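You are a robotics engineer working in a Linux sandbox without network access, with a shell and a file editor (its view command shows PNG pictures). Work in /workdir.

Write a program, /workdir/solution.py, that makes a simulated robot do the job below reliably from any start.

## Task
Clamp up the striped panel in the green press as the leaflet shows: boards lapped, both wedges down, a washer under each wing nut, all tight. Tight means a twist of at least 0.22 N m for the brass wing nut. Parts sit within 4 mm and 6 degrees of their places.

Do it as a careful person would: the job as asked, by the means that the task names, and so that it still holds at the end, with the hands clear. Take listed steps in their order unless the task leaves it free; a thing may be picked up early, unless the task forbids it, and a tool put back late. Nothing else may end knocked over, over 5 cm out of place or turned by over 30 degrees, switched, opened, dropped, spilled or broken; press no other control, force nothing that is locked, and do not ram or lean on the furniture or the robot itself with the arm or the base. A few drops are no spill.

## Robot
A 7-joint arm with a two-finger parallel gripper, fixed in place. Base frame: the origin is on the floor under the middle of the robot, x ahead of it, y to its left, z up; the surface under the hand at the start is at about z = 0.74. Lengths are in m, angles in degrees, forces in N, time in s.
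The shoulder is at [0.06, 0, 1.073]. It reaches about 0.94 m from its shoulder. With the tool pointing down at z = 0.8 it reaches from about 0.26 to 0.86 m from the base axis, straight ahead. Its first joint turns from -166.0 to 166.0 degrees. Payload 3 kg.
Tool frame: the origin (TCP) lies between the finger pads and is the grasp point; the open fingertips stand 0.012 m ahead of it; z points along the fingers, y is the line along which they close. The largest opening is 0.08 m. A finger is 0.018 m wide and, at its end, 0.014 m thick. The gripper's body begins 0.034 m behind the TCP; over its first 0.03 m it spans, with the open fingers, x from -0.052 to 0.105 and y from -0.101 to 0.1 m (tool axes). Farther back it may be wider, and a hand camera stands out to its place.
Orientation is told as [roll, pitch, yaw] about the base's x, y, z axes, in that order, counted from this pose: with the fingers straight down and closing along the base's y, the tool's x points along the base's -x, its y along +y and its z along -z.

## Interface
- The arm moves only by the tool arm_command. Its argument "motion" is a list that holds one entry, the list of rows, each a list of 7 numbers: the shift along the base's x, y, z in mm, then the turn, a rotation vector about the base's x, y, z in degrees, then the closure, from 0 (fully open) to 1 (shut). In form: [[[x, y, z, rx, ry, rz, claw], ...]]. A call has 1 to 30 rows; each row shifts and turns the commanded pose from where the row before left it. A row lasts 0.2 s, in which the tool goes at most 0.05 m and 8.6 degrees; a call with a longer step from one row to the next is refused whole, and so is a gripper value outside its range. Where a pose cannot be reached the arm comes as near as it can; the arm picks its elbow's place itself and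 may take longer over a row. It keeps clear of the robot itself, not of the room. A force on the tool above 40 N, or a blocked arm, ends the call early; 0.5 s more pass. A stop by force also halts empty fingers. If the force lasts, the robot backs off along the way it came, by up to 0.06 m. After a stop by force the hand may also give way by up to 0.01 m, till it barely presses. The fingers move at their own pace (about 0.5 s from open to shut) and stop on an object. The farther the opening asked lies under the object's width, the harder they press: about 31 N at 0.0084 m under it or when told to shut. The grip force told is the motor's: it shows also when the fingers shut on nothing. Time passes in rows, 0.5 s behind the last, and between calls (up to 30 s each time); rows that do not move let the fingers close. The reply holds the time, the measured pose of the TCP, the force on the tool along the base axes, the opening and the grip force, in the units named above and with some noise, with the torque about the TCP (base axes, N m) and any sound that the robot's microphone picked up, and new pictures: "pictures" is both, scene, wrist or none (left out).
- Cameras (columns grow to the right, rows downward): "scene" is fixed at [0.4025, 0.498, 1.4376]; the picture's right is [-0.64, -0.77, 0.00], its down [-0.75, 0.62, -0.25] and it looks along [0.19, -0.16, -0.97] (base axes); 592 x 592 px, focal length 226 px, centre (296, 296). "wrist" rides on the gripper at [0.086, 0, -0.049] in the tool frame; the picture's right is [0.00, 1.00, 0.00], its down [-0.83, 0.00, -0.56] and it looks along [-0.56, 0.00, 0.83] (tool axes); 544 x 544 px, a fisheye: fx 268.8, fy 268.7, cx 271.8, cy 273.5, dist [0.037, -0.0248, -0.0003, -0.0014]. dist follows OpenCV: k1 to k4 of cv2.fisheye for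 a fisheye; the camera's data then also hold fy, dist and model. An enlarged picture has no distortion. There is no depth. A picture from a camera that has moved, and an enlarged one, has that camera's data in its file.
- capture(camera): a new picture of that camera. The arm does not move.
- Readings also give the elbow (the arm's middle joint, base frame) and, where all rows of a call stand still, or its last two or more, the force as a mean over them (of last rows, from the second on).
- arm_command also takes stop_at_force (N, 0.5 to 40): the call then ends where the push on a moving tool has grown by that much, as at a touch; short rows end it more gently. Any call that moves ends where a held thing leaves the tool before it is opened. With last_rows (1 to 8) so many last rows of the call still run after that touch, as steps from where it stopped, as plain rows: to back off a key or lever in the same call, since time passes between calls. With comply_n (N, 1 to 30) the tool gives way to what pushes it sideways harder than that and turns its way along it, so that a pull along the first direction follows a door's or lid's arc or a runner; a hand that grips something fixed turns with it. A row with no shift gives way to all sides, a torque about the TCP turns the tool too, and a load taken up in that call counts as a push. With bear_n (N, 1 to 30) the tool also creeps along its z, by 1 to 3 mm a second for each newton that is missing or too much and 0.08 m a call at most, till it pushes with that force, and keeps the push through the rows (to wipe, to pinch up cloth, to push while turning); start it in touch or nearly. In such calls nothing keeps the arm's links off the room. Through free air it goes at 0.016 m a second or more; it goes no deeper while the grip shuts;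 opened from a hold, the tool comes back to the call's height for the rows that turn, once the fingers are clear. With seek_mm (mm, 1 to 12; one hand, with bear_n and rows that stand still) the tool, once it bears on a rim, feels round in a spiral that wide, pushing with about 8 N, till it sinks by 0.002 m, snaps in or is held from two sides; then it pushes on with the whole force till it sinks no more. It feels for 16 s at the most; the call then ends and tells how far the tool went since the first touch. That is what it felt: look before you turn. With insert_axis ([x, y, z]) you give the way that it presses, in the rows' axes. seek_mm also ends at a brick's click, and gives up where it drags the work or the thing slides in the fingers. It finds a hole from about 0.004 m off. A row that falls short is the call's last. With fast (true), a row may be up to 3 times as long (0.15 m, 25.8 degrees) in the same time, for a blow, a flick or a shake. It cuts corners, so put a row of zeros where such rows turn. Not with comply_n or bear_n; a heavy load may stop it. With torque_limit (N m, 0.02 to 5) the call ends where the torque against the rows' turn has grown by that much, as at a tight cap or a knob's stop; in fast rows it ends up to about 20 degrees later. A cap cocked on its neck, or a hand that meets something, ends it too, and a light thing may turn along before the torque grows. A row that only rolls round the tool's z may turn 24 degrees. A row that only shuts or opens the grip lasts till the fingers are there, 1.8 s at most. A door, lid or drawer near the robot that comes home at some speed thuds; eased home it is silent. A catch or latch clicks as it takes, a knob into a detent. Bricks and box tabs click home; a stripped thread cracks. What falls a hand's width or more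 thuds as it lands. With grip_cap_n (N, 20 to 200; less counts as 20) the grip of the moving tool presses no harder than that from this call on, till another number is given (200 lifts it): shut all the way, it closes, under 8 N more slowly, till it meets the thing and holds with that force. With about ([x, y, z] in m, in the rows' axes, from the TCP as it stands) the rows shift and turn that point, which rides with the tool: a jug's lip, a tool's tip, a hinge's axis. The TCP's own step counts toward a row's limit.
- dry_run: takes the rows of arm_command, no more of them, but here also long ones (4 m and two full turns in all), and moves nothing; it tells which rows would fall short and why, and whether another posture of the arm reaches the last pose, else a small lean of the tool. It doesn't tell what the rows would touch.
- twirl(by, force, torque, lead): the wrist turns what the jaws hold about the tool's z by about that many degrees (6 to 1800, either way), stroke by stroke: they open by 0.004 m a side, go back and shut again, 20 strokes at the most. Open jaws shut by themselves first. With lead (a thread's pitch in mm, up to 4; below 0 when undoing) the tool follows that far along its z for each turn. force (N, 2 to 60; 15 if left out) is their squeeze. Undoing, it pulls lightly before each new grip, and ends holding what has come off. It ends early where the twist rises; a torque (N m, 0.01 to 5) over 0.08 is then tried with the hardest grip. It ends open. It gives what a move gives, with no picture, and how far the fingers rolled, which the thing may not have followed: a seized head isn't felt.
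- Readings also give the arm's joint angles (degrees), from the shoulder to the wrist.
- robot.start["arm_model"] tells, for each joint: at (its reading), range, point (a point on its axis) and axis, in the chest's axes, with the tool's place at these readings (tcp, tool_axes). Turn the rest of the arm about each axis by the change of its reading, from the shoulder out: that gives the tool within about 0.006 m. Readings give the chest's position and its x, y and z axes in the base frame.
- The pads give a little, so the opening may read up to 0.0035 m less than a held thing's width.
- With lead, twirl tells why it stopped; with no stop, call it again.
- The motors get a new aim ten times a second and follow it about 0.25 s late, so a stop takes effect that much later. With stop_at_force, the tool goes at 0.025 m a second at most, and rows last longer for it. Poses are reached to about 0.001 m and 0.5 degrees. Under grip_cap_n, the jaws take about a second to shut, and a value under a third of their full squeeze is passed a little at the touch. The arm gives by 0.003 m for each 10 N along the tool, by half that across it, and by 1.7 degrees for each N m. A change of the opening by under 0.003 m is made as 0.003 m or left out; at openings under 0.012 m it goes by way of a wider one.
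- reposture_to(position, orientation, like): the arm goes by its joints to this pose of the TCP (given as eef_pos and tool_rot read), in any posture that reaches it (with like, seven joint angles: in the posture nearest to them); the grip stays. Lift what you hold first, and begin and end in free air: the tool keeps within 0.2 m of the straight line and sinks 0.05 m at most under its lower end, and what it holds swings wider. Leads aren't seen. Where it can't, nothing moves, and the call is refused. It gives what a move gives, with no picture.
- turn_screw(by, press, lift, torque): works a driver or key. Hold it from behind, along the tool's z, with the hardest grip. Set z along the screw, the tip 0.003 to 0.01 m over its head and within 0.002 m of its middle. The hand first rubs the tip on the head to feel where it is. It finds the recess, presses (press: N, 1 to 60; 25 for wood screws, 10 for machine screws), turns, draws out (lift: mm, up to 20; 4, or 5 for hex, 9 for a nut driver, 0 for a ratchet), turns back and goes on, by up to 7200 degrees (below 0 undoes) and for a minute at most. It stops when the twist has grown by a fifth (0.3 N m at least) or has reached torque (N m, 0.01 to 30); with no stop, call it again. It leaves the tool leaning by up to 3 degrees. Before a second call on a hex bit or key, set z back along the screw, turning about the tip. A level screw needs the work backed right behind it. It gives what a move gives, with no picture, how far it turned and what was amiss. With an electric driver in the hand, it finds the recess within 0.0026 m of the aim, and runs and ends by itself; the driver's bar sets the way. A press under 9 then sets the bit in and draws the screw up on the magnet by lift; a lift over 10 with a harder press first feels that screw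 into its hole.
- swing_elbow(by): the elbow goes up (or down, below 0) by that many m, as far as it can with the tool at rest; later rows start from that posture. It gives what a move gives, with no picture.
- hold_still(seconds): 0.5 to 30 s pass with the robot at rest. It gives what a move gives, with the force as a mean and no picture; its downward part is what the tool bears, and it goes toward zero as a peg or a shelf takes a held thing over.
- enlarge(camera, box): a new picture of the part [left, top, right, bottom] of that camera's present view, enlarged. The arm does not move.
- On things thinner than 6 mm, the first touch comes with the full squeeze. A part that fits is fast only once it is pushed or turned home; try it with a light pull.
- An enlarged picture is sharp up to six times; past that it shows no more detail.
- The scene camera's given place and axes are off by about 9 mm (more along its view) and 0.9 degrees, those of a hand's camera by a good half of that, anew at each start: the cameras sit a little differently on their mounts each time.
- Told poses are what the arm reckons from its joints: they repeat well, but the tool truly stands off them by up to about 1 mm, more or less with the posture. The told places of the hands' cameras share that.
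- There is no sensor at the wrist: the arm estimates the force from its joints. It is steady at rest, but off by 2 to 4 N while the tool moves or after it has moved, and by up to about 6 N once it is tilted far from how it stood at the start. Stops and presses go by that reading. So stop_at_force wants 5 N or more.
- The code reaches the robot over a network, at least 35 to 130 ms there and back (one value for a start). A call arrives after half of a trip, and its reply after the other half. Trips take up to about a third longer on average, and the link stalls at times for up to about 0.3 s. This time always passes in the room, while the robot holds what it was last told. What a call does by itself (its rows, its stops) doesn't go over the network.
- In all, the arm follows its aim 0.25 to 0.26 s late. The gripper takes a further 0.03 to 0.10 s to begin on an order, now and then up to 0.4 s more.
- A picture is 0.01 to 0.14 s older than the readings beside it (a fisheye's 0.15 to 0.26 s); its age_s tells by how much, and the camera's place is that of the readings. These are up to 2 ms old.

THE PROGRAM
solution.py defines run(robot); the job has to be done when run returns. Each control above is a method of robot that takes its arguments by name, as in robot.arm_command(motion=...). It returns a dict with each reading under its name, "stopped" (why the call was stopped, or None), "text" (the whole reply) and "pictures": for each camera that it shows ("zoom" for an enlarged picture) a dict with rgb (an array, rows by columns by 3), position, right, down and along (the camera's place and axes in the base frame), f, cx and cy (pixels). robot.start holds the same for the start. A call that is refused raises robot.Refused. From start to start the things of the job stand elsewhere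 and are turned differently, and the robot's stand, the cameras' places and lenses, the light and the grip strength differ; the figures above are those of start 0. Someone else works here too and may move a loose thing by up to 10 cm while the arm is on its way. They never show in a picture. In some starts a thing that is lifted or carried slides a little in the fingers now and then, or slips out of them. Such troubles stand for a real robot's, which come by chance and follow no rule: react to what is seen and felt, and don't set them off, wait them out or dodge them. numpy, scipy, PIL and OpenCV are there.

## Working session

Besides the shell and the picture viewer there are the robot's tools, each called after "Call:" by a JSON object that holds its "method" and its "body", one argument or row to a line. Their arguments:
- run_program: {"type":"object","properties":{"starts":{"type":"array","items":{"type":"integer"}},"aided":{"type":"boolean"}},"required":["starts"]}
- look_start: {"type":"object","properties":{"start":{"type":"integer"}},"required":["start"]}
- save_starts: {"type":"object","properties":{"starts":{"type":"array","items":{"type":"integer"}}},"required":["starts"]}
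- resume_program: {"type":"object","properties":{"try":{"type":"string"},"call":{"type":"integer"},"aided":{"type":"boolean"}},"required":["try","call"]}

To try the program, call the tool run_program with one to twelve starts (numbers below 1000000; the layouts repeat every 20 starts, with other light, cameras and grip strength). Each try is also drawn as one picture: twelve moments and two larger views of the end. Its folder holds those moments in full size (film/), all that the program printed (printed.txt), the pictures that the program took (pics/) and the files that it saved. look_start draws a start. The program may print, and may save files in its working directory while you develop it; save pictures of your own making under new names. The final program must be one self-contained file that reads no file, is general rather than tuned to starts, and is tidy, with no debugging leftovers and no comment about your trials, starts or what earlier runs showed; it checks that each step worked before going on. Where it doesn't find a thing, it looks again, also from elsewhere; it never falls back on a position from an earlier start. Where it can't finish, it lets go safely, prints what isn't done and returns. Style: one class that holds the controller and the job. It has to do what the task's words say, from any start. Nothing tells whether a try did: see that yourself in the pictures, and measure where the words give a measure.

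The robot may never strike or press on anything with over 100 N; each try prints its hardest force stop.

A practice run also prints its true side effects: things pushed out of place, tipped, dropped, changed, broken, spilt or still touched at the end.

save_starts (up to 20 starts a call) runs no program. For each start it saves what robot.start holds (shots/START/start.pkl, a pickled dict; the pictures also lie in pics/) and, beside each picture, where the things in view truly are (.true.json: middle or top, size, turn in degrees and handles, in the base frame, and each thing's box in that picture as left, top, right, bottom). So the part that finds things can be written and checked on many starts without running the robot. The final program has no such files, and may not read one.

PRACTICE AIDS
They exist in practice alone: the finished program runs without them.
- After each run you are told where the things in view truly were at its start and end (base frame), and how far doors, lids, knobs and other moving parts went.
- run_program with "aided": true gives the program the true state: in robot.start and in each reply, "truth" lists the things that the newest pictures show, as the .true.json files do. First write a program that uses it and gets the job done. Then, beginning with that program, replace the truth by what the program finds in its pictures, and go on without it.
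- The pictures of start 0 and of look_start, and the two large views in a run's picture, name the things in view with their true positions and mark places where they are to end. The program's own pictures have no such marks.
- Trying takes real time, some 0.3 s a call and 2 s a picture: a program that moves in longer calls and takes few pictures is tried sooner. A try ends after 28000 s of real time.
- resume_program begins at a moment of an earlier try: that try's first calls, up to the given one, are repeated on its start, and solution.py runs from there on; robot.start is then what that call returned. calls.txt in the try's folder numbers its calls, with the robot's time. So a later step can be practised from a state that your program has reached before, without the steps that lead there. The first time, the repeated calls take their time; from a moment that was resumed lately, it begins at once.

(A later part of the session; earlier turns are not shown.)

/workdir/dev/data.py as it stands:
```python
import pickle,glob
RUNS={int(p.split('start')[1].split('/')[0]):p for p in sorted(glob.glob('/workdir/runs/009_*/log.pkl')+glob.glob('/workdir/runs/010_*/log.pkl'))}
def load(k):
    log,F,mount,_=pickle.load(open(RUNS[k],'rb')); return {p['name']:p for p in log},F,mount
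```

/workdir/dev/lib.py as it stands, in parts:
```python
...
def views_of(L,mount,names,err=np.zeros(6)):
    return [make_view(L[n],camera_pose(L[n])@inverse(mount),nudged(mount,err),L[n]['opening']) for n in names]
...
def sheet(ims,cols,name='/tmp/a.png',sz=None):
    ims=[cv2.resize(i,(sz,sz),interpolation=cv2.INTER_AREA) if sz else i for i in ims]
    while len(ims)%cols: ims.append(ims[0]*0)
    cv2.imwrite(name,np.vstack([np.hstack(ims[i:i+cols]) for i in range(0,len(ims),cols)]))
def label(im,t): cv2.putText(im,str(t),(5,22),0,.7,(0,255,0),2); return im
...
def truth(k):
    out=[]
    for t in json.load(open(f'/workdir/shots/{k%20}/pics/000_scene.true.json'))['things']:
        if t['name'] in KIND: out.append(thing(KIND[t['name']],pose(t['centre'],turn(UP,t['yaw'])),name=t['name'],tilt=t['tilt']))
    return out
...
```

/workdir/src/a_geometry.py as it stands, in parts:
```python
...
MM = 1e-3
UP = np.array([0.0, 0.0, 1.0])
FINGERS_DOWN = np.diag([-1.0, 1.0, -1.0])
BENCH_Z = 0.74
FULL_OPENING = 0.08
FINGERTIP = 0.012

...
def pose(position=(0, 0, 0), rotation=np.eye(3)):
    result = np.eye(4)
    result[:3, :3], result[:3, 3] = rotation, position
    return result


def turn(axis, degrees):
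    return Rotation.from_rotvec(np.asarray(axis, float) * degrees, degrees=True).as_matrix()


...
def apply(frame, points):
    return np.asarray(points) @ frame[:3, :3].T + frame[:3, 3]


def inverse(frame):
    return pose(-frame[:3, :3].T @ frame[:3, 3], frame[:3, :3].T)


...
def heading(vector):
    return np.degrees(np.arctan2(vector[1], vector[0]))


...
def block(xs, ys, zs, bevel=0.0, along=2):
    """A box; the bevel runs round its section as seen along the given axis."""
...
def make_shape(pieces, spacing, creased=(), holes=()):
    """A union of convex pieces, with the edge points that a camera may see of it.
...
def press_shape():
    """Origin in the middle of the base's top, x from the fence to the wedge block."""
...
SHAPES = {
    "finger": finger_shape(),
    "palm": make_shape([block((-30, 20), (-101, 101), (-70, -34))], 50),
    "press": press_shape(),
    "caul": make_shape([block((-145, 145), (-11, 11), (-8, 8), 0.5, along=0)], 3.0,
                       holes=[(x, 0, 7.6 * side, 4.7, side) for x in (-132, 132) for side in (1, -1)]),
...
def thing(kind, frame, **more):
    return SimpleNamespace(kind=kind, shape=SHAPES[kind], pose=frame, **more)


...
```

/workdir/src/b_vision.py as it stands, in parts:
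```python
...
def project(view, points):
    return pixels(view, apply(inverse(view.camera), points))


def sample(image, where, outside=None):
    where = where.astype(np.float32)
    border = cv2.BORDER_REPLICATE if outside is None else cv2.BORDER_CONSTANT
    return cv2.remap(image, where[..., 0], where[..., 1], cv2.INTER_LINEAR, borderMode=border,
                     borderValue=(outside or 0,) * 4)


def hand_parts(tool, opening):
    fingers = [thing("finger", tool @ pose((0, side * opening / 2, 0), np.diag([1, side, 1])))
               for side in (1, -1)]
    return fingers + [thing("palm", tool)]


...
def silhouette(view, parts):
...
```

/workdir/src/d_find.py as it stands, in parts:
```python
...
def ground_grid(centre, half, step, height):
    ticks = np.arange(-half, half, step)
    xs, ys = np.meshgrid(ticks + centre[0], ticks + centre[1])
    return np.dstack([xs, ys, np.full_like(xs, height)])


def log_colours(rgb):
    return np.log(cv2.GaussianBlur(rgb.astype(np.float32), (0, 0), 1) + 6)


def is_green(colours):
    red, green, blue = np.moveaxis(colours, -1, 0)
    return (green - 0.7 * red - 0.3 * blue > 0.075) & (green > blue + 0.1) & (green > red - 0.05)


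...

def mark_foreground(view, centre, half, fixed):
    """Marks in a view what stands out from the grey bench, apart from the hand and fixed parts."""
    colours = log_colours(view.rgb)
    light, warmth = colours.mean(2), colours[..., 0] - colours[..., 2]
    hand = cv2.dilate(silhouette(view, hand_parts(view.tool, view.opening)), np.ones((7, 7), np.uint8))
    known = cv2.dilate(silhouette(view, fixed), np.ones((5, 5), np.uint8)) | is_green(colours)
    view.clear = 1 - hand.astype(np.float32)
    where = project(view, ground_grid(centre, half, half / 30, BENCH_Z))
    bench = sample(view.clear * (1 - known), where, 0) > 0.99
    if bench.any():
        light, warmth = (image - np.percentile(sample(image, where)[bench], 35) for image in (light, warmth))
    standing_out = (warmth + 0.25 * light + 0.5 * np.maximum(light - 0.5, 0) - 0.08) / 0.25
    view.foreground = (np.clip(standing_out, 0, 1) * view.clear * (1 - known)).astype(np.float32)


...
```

View /tmp/a.png

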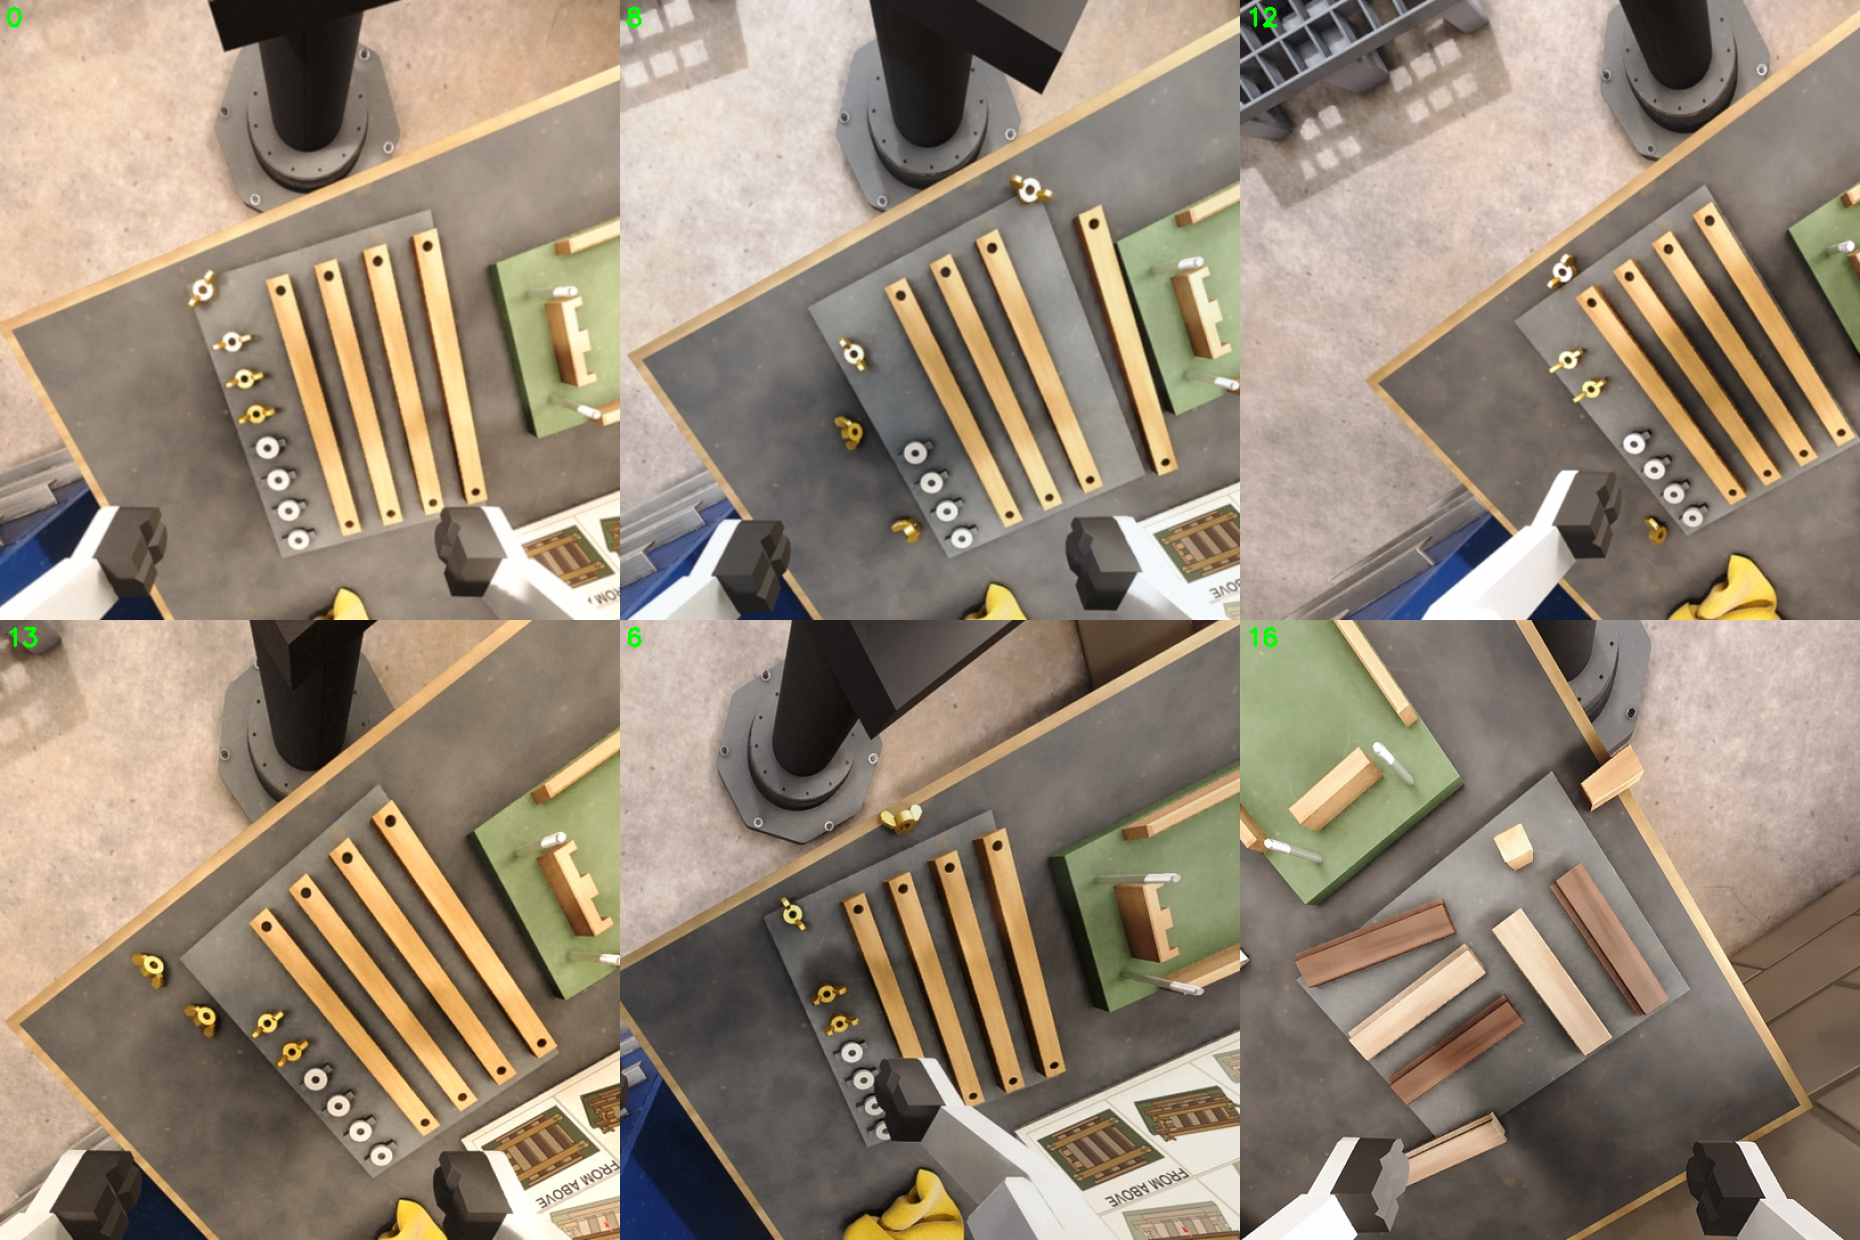

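```bash
cd /workdir; cat > /tmp/v2.py <<'E'
exec(open('/workdir/dev/lib.py').read())
res=pickle.load(open('/workdir/dev/cal.pkl','rb')); ims=[]
for k in (0,3,5,8,10,12,15,17):
    L,F,m=load(k); P=thing('press',res[k][0])
    xs,ys=np.meshgrid(np.arange(-.7,.7,.0015),np.arange(.25,-.33,-.0015)); g=apply(P.pose,np.dstack([xs,ys,xs*0])); g[...,2]=.748
    a,b,c=[sample(v.rgb,project(v,g),0) for v in views_of(L,m,['B0','C0','P0'],res[k][1])]
    im=np.where((xs<-.17)[...,None],a,np.where((xs>.17)[...,None],b,c))[...,::-1].copy()
    for x in range(-600,700,100): cv2.line(im,(int((x+700)/1.5),0),(int((x+700)/1.5),8),(0,0,255))
    for y in range(-300,300,100): cv2.line(im,(0,int((250-y)/1.5)),(8,int((250-y)/1.5)),(0,0,255))
    ims.append(label(im,k))
sheet(ims,2)
E
python3 /tmp/v2.py
```

```text
(no output)
```

View /tmp/a.png

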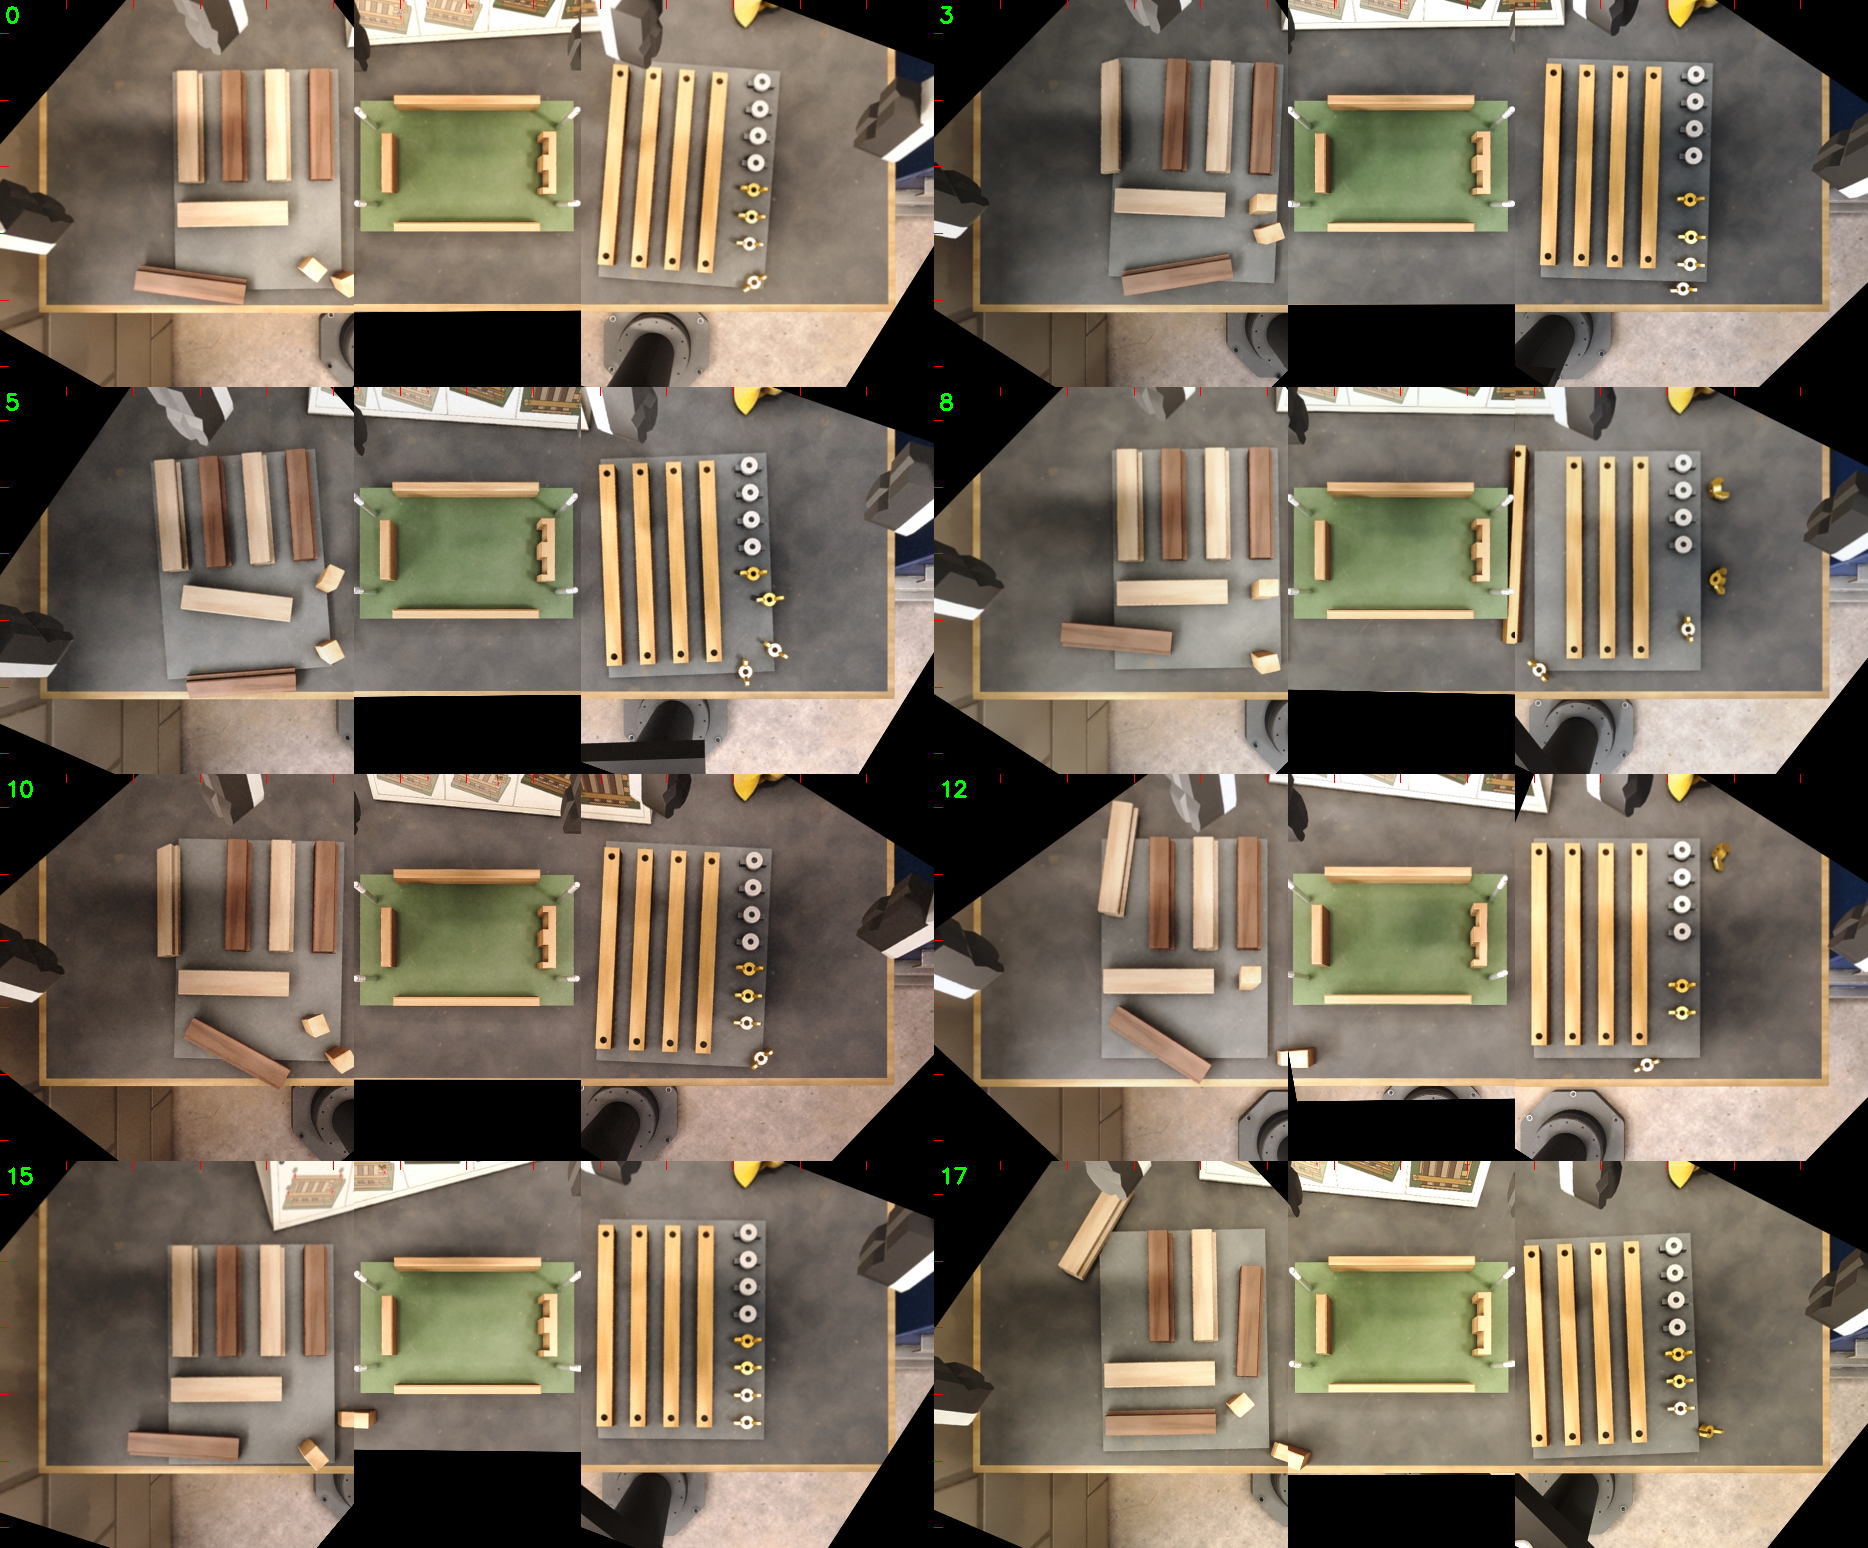

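```bash
cd /workdir
python3 - <<'E'
import re
p='/workdir/src/d_find.py'; s=open(p).read()
i=s.index('def mark_foreground')
s=s[:i]+'''def mark_foreground(view, material, centre, known):
    """Marks what stands out from the grey bench as this material, save the hand and known parts."""
    colours = log_colours(view.rgb)
    covered = silhouette(view, hand_parts(view.tool, view.opening) + known)
    view.clear = 1 - cv2.dilate(covered, np.ones((5, 5), np.uint8)).astype(np.float32)
    distance = np.linalg.norm(view.camera[:3, 3] - centre)
    where = project(view, ground_grid(centre, distance * len(covered) / view.f / 2, distance / 80, BENCH_Z))
    bench = sample(colours, where)[sample(view.clear, where, 0) > 0.99]
    if len(bench) > 10:
        tint = bench[:, 0] - bench[:, 2]
        colours = colours - np.median(bench[tint <= np.percentile(tint, 50)], axis=0)
    red, green, blue = np.moveaxis(colours, -1, 0)
    view.light = light = colours.mean(2)
    sheen = cv2.morphologyEx(light, cv2.MORPH_TOPHAT, np.ones((int(0.03 * view.f / distance) | 1,) * 2))
    strength = {"wood": red - blue + 0.25 * light + 0.5 * np.maximum(light - 0.5, 0) - 0.08,
                "steel": sheen - 1.5 * np.abs(red - blue) - 0.1,
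                "brass": green - blue - 1.3 * np.abs(red - green) + 0.5 * sheen - 0.2}[material]
    view.foreground = (np.clip(strength / 0.25, 0, 1) * view.clear * ~is_green(colours)).astype(np.float32)


def foreground_map(views, grid):
    """The foreground that the views agree on, at the height of a grid."""
    layers = []
    for view in views:
        where = project(view, grid)
        layers.append(np.where(sample(view.clear, where, 0) > 0.99, sample(view.foreground, where), 2))
    least = np.min(layers, axis=0)
    return np.where(least < 2, least, 0).astype(np.float32)


def patches(views, centre, half, height, sizes):
    """Places and headings of foreground patches of about these sizes (mm), the clearest first."""
    step = 2.0
    grid = ground_grid(centre, half, step * MM, height)
    image = foreground_map(views, grid)
    pivot = ((len(image) - 1) / 2,) * 2
    best, headings = np.zeros_like(image), np.zeros_like(image)
    for length, width in sizes:
        cells = int(length / step), int(width / step)
        for angle in np.arange(0, 180, min(30, 450 / length)):
            matrix = cv2.getRotationMatrix2D(pivot, angle, 1)
            level = cv2.warpAffine(image, matrix, image.shape)
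            inside = cv2.blur(level, (cells[0] - 1 | 1, cells[1] - 1 | 1))
            strips = cv2.blur(level, (3, cells[1] | 1)), cv2.blur(level, (cells[0] | 1, 3))
            round_about = [np.roll(strip, side * (count // 2 + 3), axis)
                           for strip, count, axis in zip(strips, cells, (1, 0)) for side in (1, -1)]
            contrast = inside - 0.5 * np.mean(round_about, axis=0) - 0.3 * np.max(round_about, axis=0)
            contrast = cv2.warpAffine(contrast, matrix, image.shape, flags=cv2.WARP_INVERSE_MAP | 1)
            headings[contrast > best] = angle
            best = np.maximum(best, contrast)
    found = []
    while best.max() > 0.25 and len(found) < 12:
        row, column = np.unravel_index(best.argmax(), best.shape)
        frame = pose(grid[row, column], turn(UP, headings[row, column]))
        found.append(SimpleNamespace(pose=frame, score=best[row, column]))
        local = np.abs(apply(inverse(frame), grid)) / MM
        best[(local[..., 0] < 0.6 * length + 8) & (local[..., 1] < 0.6 * width + 8)] = 0
    return found


def find_mat(views, near):
    """The mat near a pose: it is a little lighter than the bench. Wood must be marked in the views."""
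    step, best, mat = 2 * MM, 0.0, None
    flat = ground_grid((0, 0), 0.26, step, 0)
    size = np.ptp(SHAPES["mat"].points, axis=0)
    bare = [np.where(cv2.erode(view.clear * (view.foreground < 0.2), np.ones((5, 5))), view.light, np.nan)
            for view in views]
    for angle in np.arange(-10, 10.1, 0.5):
        frame = near @ pose(rotation=turn(UP, angle))
        lights = np.array([sample(light, project(view, apply(frame, flat)), np.nan)
                           for view, light in zip(views, bare)])
        score, shift = 0.0, np.zeros(3)
        for axis, rows in enumerate((lights, lights.transpose(0, 2, 1))):
            slope = np.clip(np.nan_to_num(rows[:, 50:-50, 2:] - rows[:, 50:-50, :-2]), -0.15, 0.15)
            rises, span = slope.mean((0, 1)), round(size[axis] / step)
            pairs = rises[:-span] - rises[span:]
            score, shift[axis] = score + pairs.max(), flat[0, pairs.argmax() + 1, 0] + size[axis] / 2
        if score > best:
            best, mat = score, thing("mat", frame @ pose(shift), support=score)
    return mat
'''
open(p,'w').write(s)
p='/workdir/src/a_geometry.py'; s=open(p).read()
s=s.replace('''    "press": press_shape(),''','''    "mat": make_shape([block((-125, 125), (-165, 165), (-8, 0))], 6),
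    "press": press_shape(),''')
s=s.replace("BENCH_Z = 0.74\n","BENCH_Z = 0.74\nMAT_Z = BENCH_Z + 0.008\n")
open(p,'w').write(s)
E
cat > /tmp/t10.py <<'E'
exec(open('/workdir/dev/lib.py').read())
res=pickle.load(open('/workdir/dev/cal.pkl','rb')); ims=[]
for k in sorted(RUNS):
    L,F,m=load(k); P=thing('press',res[k][0])
    for side,nm in((-1,'B'),(1,'C')):
        V=views_of(L,m,[nm+c for c in'012'],res[k][1]); c=apply(P.pose,(side*.33,-.03,0)); c[2]=MAT_Z; t=time.time()
        for v in V: mark_foreground(v,'wood',c,[P])
        M=find_mat(V,pose(c,turn(UP,heading(P.pose[:3,0])))); t=time.time()-t
        rel=inverse(P.pose)@M.pose
        print(k,side,round(M.support,3),rel[:2,3]*1e3,round(heading(rel[:3,0]),1),round(t,1))
        xs,ys=np.meshgrid(np.arange(-.15,.15,.0012),np.arange(.19,-.19,-.0012)); g=apply(M.pose,np.dstack([xs,ys,xs*0]))
        im=np.clip((sample(V[0].light,project(V[0],g))+.5)*255,0,255).astype(np.uint8); im=cv2.cvtColor(im,8)
        for x in(-.125,.125):
            for y in(-.165,.165): cv2.drawMarker(im,(int((x+.15)/.0012),int((.19-y)/.0012)),(0,0,255),0,16)
        ims.append(label(im,k))
sheet(ims,8)
E
python3 /tmp/t10.py
```

```text
0 -1 0.271 [-315.19  -18.73] 1.0 0.7
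0 1 0.262 [332.64  -9.13] -4.5 0.7
1 -1 0.303 [-330.84  -10.98] -0.5 0.7
1 1 0.274 [323.12 -22.86] -1.0 0.7
2 -1 0.34 [-317.3   -18.67] 1.5 0.7
2 1 0.282 [325.    -9.01] -0.0 0.7
3 -1 0.241 [-307.84   -3.92] -2.5 0.7
3 1 0.256 [339.7   -3.23] -1.5 0.6
4 -1 0.27 [-330.46   -8.98] 4.0 0.7
4 1 0.265 [310.98 -29.99] 3.0 0.7
5 -1 0.222 [-338.45  -13.67] 5.0 0.7
5 1 0.242 [328.44 -17.05] 2.5 0.6
6 -1 0.284 [-325.16  -10.95] 0.5 0.7
6 1 0.271 [330.19 -12.97] -4.0 0.7
7 -1 0.303 [-325.  -11.] 0.0 0.6
7 1 0.265 [310.14  -5.68] 2.0 0.6
8 -1 0.283 [-307.21   -4.82] 0.5 0.7
8 1 0.403 [325.01  -9.02] 0.0 0.6
9 -1 0.268 [-324.11  -17.37] -4.0 0.7
9 1 0.253 [309.17  -8.8 ] -0.5 0.7
10 -1 0.269 [-312.69  -13.31] -1.0 0.7
10 1 0.273 [325.5 -18.8] -2.5 0.6
12 -1 0.294 [-324.99  -11.  ] -0.0 0.7
12 1 0.265 [325.01 -11.  ] -0.0 0.6
13 -1 0.299 [-352.11   -4.22] -2.0 0.7
13 1 0.303 [315.5   -5.85] 3.5 0.6
15 -1 0.245 [-325.     17.02] 0.0 0.7
15 1 0.279 [323.25  -0.92] -0.5 0.7
16 -1 0.33 [-321.25   -2.93] 0.5 0.6
16 1 0.291 [318.   -10.35] -3.0 0.7
17 -1 0.376 [-325.21  -18.9 ] 1.0 0.9
17 1 0.288 [314.78 -25.65] 2.5 0.7
```

View /tmp/a.png

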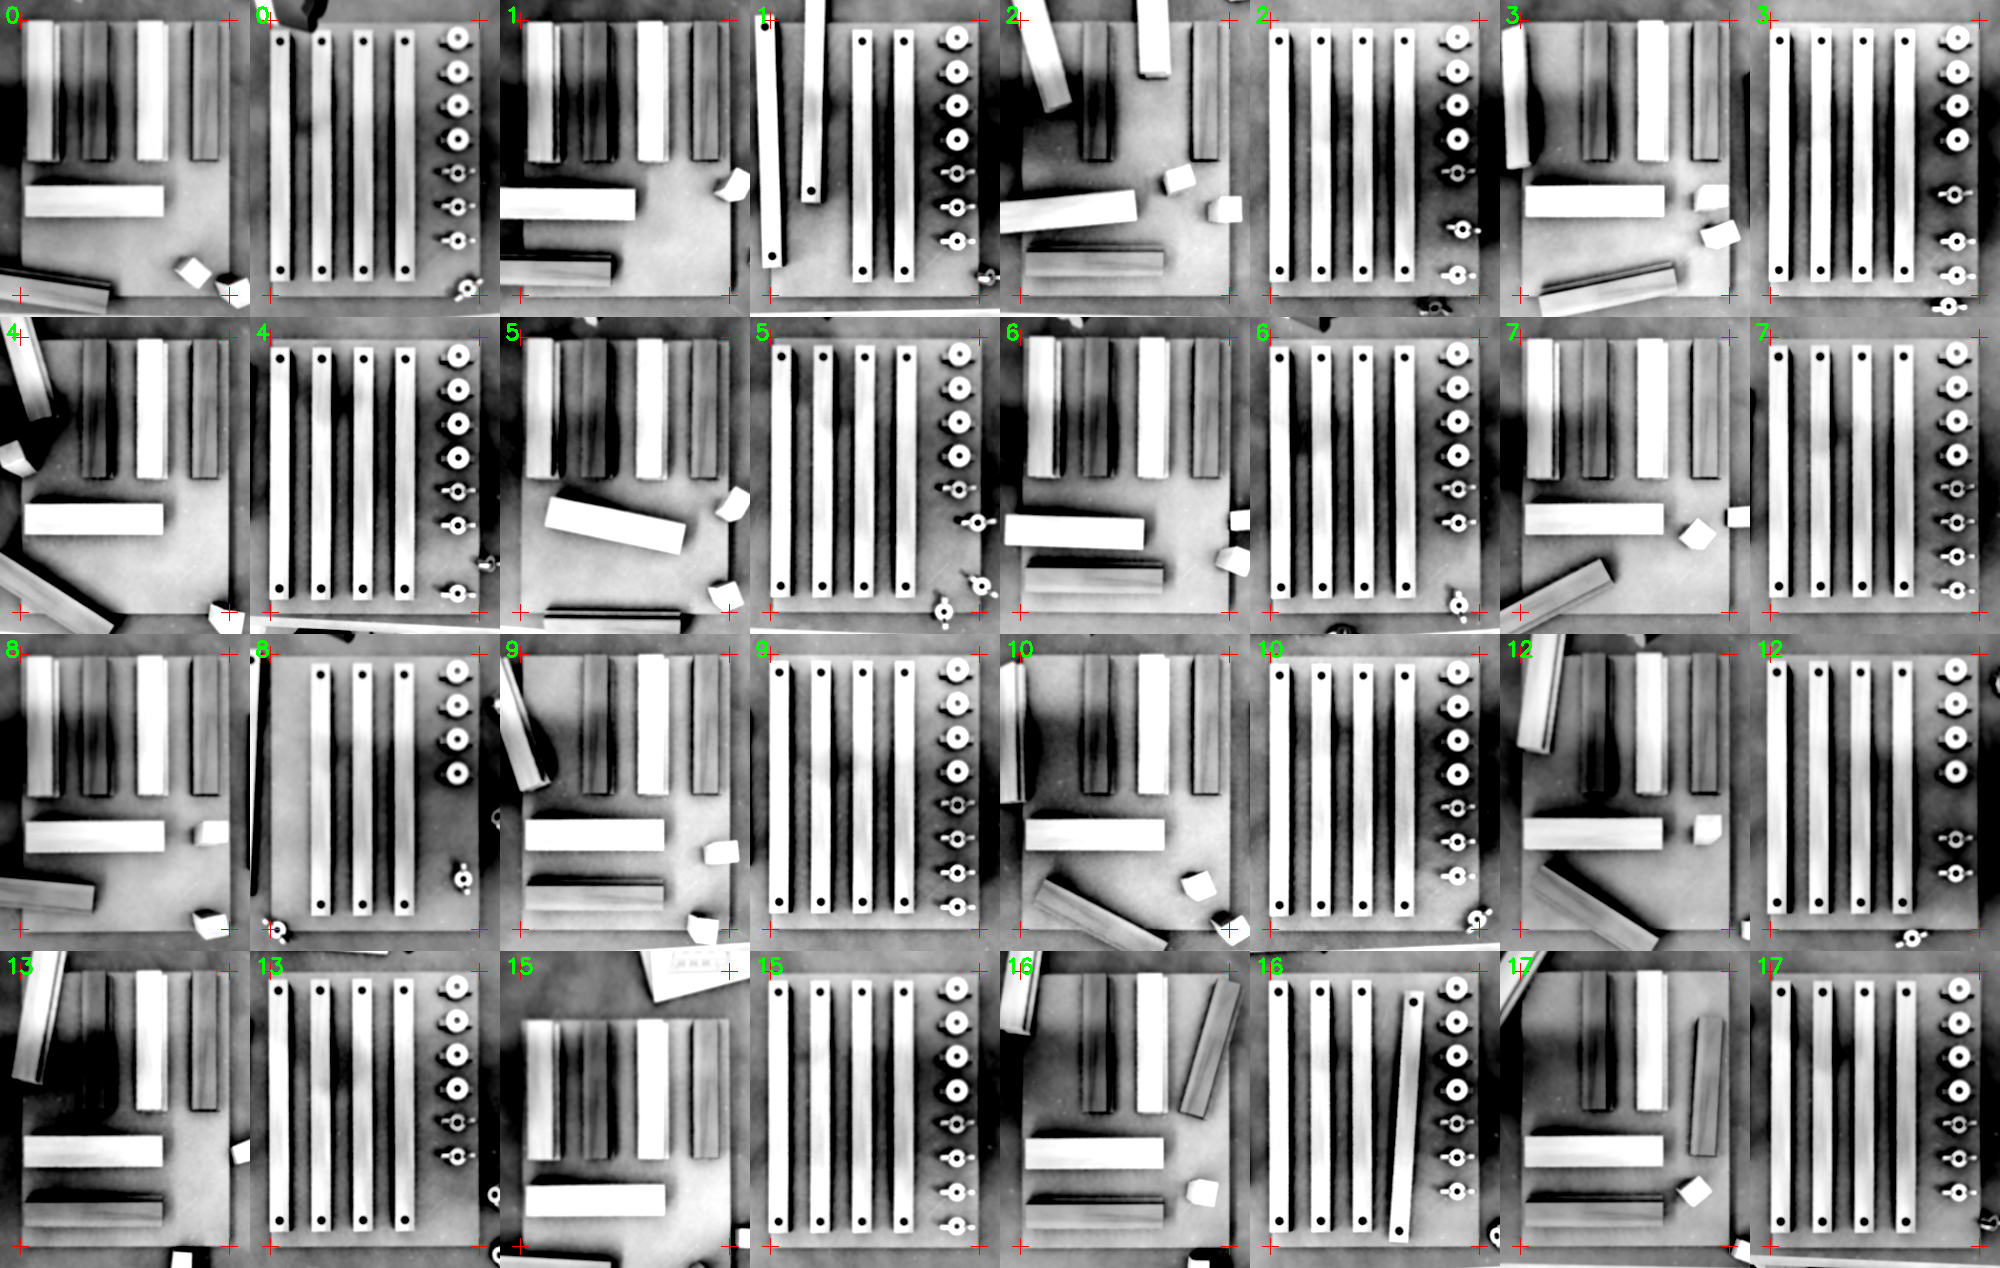

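```bash
cd /workdir; python3 - <<'E'
p='/workdir/src/d_find.py'; s=open(p).read()
s=s.replace("-0.15, 0.15)\n            rises","-0.06, 0.06)\n            rises")
open(p,'w').write(s)
E
python3 /tmp/t10.py | awk '{printf "%s | ", $0} NR%4==0{print ""}'
```

```text
0 -1 0.109 [-315.29  -18.6 ] 1.5 0.7 | 0 1 0.114 [334.64  -9.29] -4.5 0.7 | 1 -1 0.119 [-330.84  -10.98] -0.5 0.7 | 1 1 0.114 [323.12 -22.86] -1.0 0.6 | 
2 -1 0.134 [-317.3   -18.67] 1.5 0.7 | 2 1 0.115 [325.    -9.01] -0.0 0.7 | 3 -1 0.098 [-307.93   -5.92] -2.5 0.7 | 3 1 0.105 [339.7   -3.23] -1.5 0.7 | 
4 -1 0.106 [-330.46   -8.98] 4.0 0.7 | 4 1 0.11 [310.98 -29.83] 2.5 0.7 | 5 -1 0.089 [-338.45  -13.67] 5.0 0.7 | 5 1 0.098 [330.48 -14.97] 2.0 0.7 | 
6 -1 0.115 [-325.16  -10.95] 0.5 0.7 | 6 1 0.11 [332.19 -13.11] -4.0 0.7 | 7 -1 0.126 [-325.17  -10.95] 0.5 0.7 | 7 1 0.108 [310.14  -5.68] 2.0 0.6 | 
8 -1 0.113 [-307.21   -4.82] 0.5 0.7 | 8 1 0.166 [325.01  -9.02] 0.0 0.6 | 9 -1 0.104 [-324.    -17.42] -4.5 0.7 | 9 1 0.103 [309.39  -6.62] -1.0 0.6 | 
10 -1 0.104 [-312.55  -13.46] -1.5 0.7 | 10 1 0.114 [325.5 -18.8] -2.5 0.7 | 12 -1 0.12 [-324.81   -9.04] -0.5 0.7 | 12 1 0.111 [325.19  -8.95] -0.5 0.7 | 
13 -1 0.122 [-352.04   -2.22] -2.0 0.7 | 13 1 0.128 [315.38  -3.85] 3.5 0.7 | 15 -1 0.108 [-324.57   18.97] -0.5 0.7 | 15 1 0.116 [323.51  -0.86] -1.0 0.6 | 
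16 -1 0.134 [-321.25   -2.93] 0.5 0.7 | 16 1 0.116 [318.   -10.35] -3.0 0.6 | 17 -1 0.15 [-325.13  -16.95] 0.5 0.7 | 17 1 0.116 [316.78 -25.56] 2.5 0.7 | 
```

```bash
cd /workdir; python3 - <<'E'
p='/workdir/src/d_find.py'; s=open(p).read()
s=s.replace("""            slope = np.clip(np.nan_to_num(rows[:, 50:-50, 2:] - rows[:, 50:-50, :-2]), -0.06, 0.06)
            rises, span = slope.mean((0, 1)), round(size[axis] / step)
""","""            slopes = np.ma.masked_invalid(rows[:, 70:-70:2, 2:] - rows[:, 70:-70:2, :-2])
            rises = np.ma.median(slopes, axis=(0, 1)).filled(0) * np.minimum(slopes.count((0, 1)) / 40, 1)
            span = round(size[axis] / step)
""")
open(p,'w').write(s)
E
python3 /tmp/t10.py | awk '{printf "%s | ", $0} NR%4==0{print ""}'
```

```text
0 -1 1.214 [-315.19  -18.73] 1.0 0.9 | 0 1 0.767 [332.64  -9.13] -4.5 0.8 | 1 -1 1.53 [-329.    -10.99] 0.0 0.8 | 1 1 1.04 [321.12 -22.83] -1.0 0.8 | 
2 -1 1.33 [-317.3   -18.67] 1.5 0.8 | 2 1 0.949 [323.    -9.01] -0.0 0.7 | 3 -1 1.477 [-307.84   -3.92] -2.5 0.8 | 3 1 1.029 [337.7   -3.17] -1.5 0.8 | 
4 -1 1.713 [-330.27   -8.98] 3.5 0.8 | 4 1 1.02 [311.09 -31.99] 3.0 0.8 | 5 -1 1.311 [-342.5   -18.43] 7.0 0.8 | 5 1 0.912 [330.66 -16.97] 1.5 0.8 | 
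6 -1 1.451 [-324.99  -11.  ] -0.0 0.8 | 6 1 1.099 [330.19 -12.97] -4.0 0.8 | 7 -1 1.198 [-325.  -13.] 0.0 0.9 | 7 1 0.739 [310.14  -5.68] 2.0 0.7 | 
8 -1 1.268 [-307.4    -6.62] 1.0 0.8 | 8 1 1.352 [325.01  -9.02] 0.0 0.8 | 9 -1 1.499 [-324.11  -17.37] -4.0 0.8 | 9 1 0.996 [309.19  -6.8 ] -0.5 0.8 | 
10 -1 1.49 [-312.69  -13.31] -1.0 0.8 | 10 1 0.987 [325.49 -20.76] -3.0 0.8 | 12 -1 1.212 [-324.99  -11.  ] -0.0 0.8 | 12 1 1.029 [323.01 -11.  ] -0.0 0.8 | 
13 -1 1.42 [-352.11   -4.22] -2.0 0.8 | 13 1 0.918 [315.5   -5.85] 3.5 0.8 | 15 -1 1.053 [-324.84  -38.89] 1.0 1.0 | 15 1 0.902 [321.25  -0.9 ] -0.5 0.9 | 
16 -1 1.497 [-321.23   -4.93] 0.5 1.0 | 16 1 1.041 [317.83 -10.46] -2.5 0.7 | 17 -1 1.366 [-325.31  -18.86] 1.5 0.8 | 17 1 0.904 [314.78 -25.65] 2.5 0.8 | 
```

```bash
cd /workdir; python3 - <<'E'
p='/workdir/src/d_find.py'; s=open(p).read()
s=s.replace("""            span = round(size[axis] / step)
""","""            rises += 5 * np.clip(slopes.filled(0), -0.15, 0.15).mean((0, 1))
            span = round(size[axis] / step)
""")
open(p,'w').write(s)
E
python3 /tmp/t10.py | awk '{printf "%s | ", $0} NR%4==0{print ""}'
cat > /tmp/t11.py <<'E'
exec(open('/workdir/dev/lib.py').read())
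res=pickle.load(open('/workdir/dev/cal.pkl','rb')); ims=[]
for k in map(int,sys.argv[1:]):
    L,F,m=load(k); P=thing('press',res[k][0]); T=truth(k)
    known=[P]+[t for t in T if t.kind=='caul' or 'board' in t.kind]
    for side,nm,mat,z,sizes in((-1,'B','wood',.763,[(48,22),(22,22)]),(1,'C','steel',.759,[(22,22)]),(1,'C','brass',.755,[(34,14),(22,22)])):
        V=views_of(L,m,[nm+c for c in'012'],res[k][1]); c=apply(P.pose,(side*.33,-.03,0)); c[2]=MAT_Z; t=time.time()
        for v in V: mark_foreground(v,mat,c,known)
        g=ground_grid(c,.3,.002,z); im=cv2.cvtColor((foreground_map(V,g)*255).astype(np.uint8),8)
        for p in patches(V,c,.3,z,sizes):
            q=((p.pose[:3,3]-g[0,0])[:2]/.002).round().astype(int)
            cv2.circle(im,tuple(q.tolist()),9,(0,0,255)); cv2.putText(im,f'{p.score*100:.0f}',tuple((q+8).tolist()),0,.4,(255,200,0))
        ims.append(label(im[:300,:300].copy(),k))
sheet(ims,6)
E
python3 /tmp/t11.py 0 1 2 4 6 7 8 12 13 15 16 17
```

```text
0 -1 2.851 [-315.19  -18.73] 1.0 0.9 | 0 1 2.334 [332.64  -9.13] -4.5 0.8 | 1 -1 3.302 [-329.    -10.99] 0.0 0.9 | 1 1 2.648 [321.12 -22.83] -1.0 0.8 | 
2 -1 3.252 [-317.3   -18.67] 1.5 0.9 | 2 1 2.614 [323.    -9.01] -0.0 0.8 | 3 -1 2.758 [-307.84   -3.92] -2.5 0.8 | 3 1 2.506 [337.7   -3.17] -1.5 0.8 | 
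4 -1 3.332 [-330.27   -8.98] 3.5 0.9 | 4 1 2.537 [311.07 -31.83] 2.5 0.8 | 5 -1 2.519 [-338.28  -15.66] 5.0 0.9 | 5 1 2.33 [330.44 -16.96] 2.5 0.8 | 
6 -1 3.033 [-324.99  -11.  ] -0.0 0.8 | 6 1 2.677 [330.04 -12.97] -3.5 0.8 | 7 -1 2.938 [-325.15  -12.95] 0.5 0.8 | 7 1 2.268 [310.14  -5.68] 2.0 0.8 | 
8 -1 2.908 [-307.4    -6.62] 1.0 0.9 | 8 1 3.753 [325.01  -9.02] 0.0 0.8 | 9 -1 3.055 [-324.11  -17.37] -4.0 0.8 | 9 1 2.482 [309.19  -6.8 ] -0.5 0.8 | 
10 -1 3.103 [-312.69  -13.31] -1.0 0.9 | 10 1 2.667 [325.49 -20.76] -3.0 0.8 | 12 -1 2.879 [-324.99  -11.  ] -0.0 0.9 | 12 1 2.582 [323.01 -11.  ] -0.0 0.7 | 
13 -1 3.089 [-352.11   -4.22] -2.0 0.8 | 13 1 2.687 [315.5   -5.85] 3.5 1.0 | 15 -1 2.265 [-324.84  -38.89] 1.0 1.0 | 15 1 2.586 [321.25  -0.9 ] -0.5 1.0 | 
16 -1 3.44 [-321.25   -2.93] 0.5 0.9 | 16 1 2.699 [317.83 -10.46] -2.5 0.8 | 17 -1 3.464 [-325.24  -16.9 ] 1.0 0.8 | 17 1 2.59 [314.78 -25.65] 2.5 0.8 | 
```

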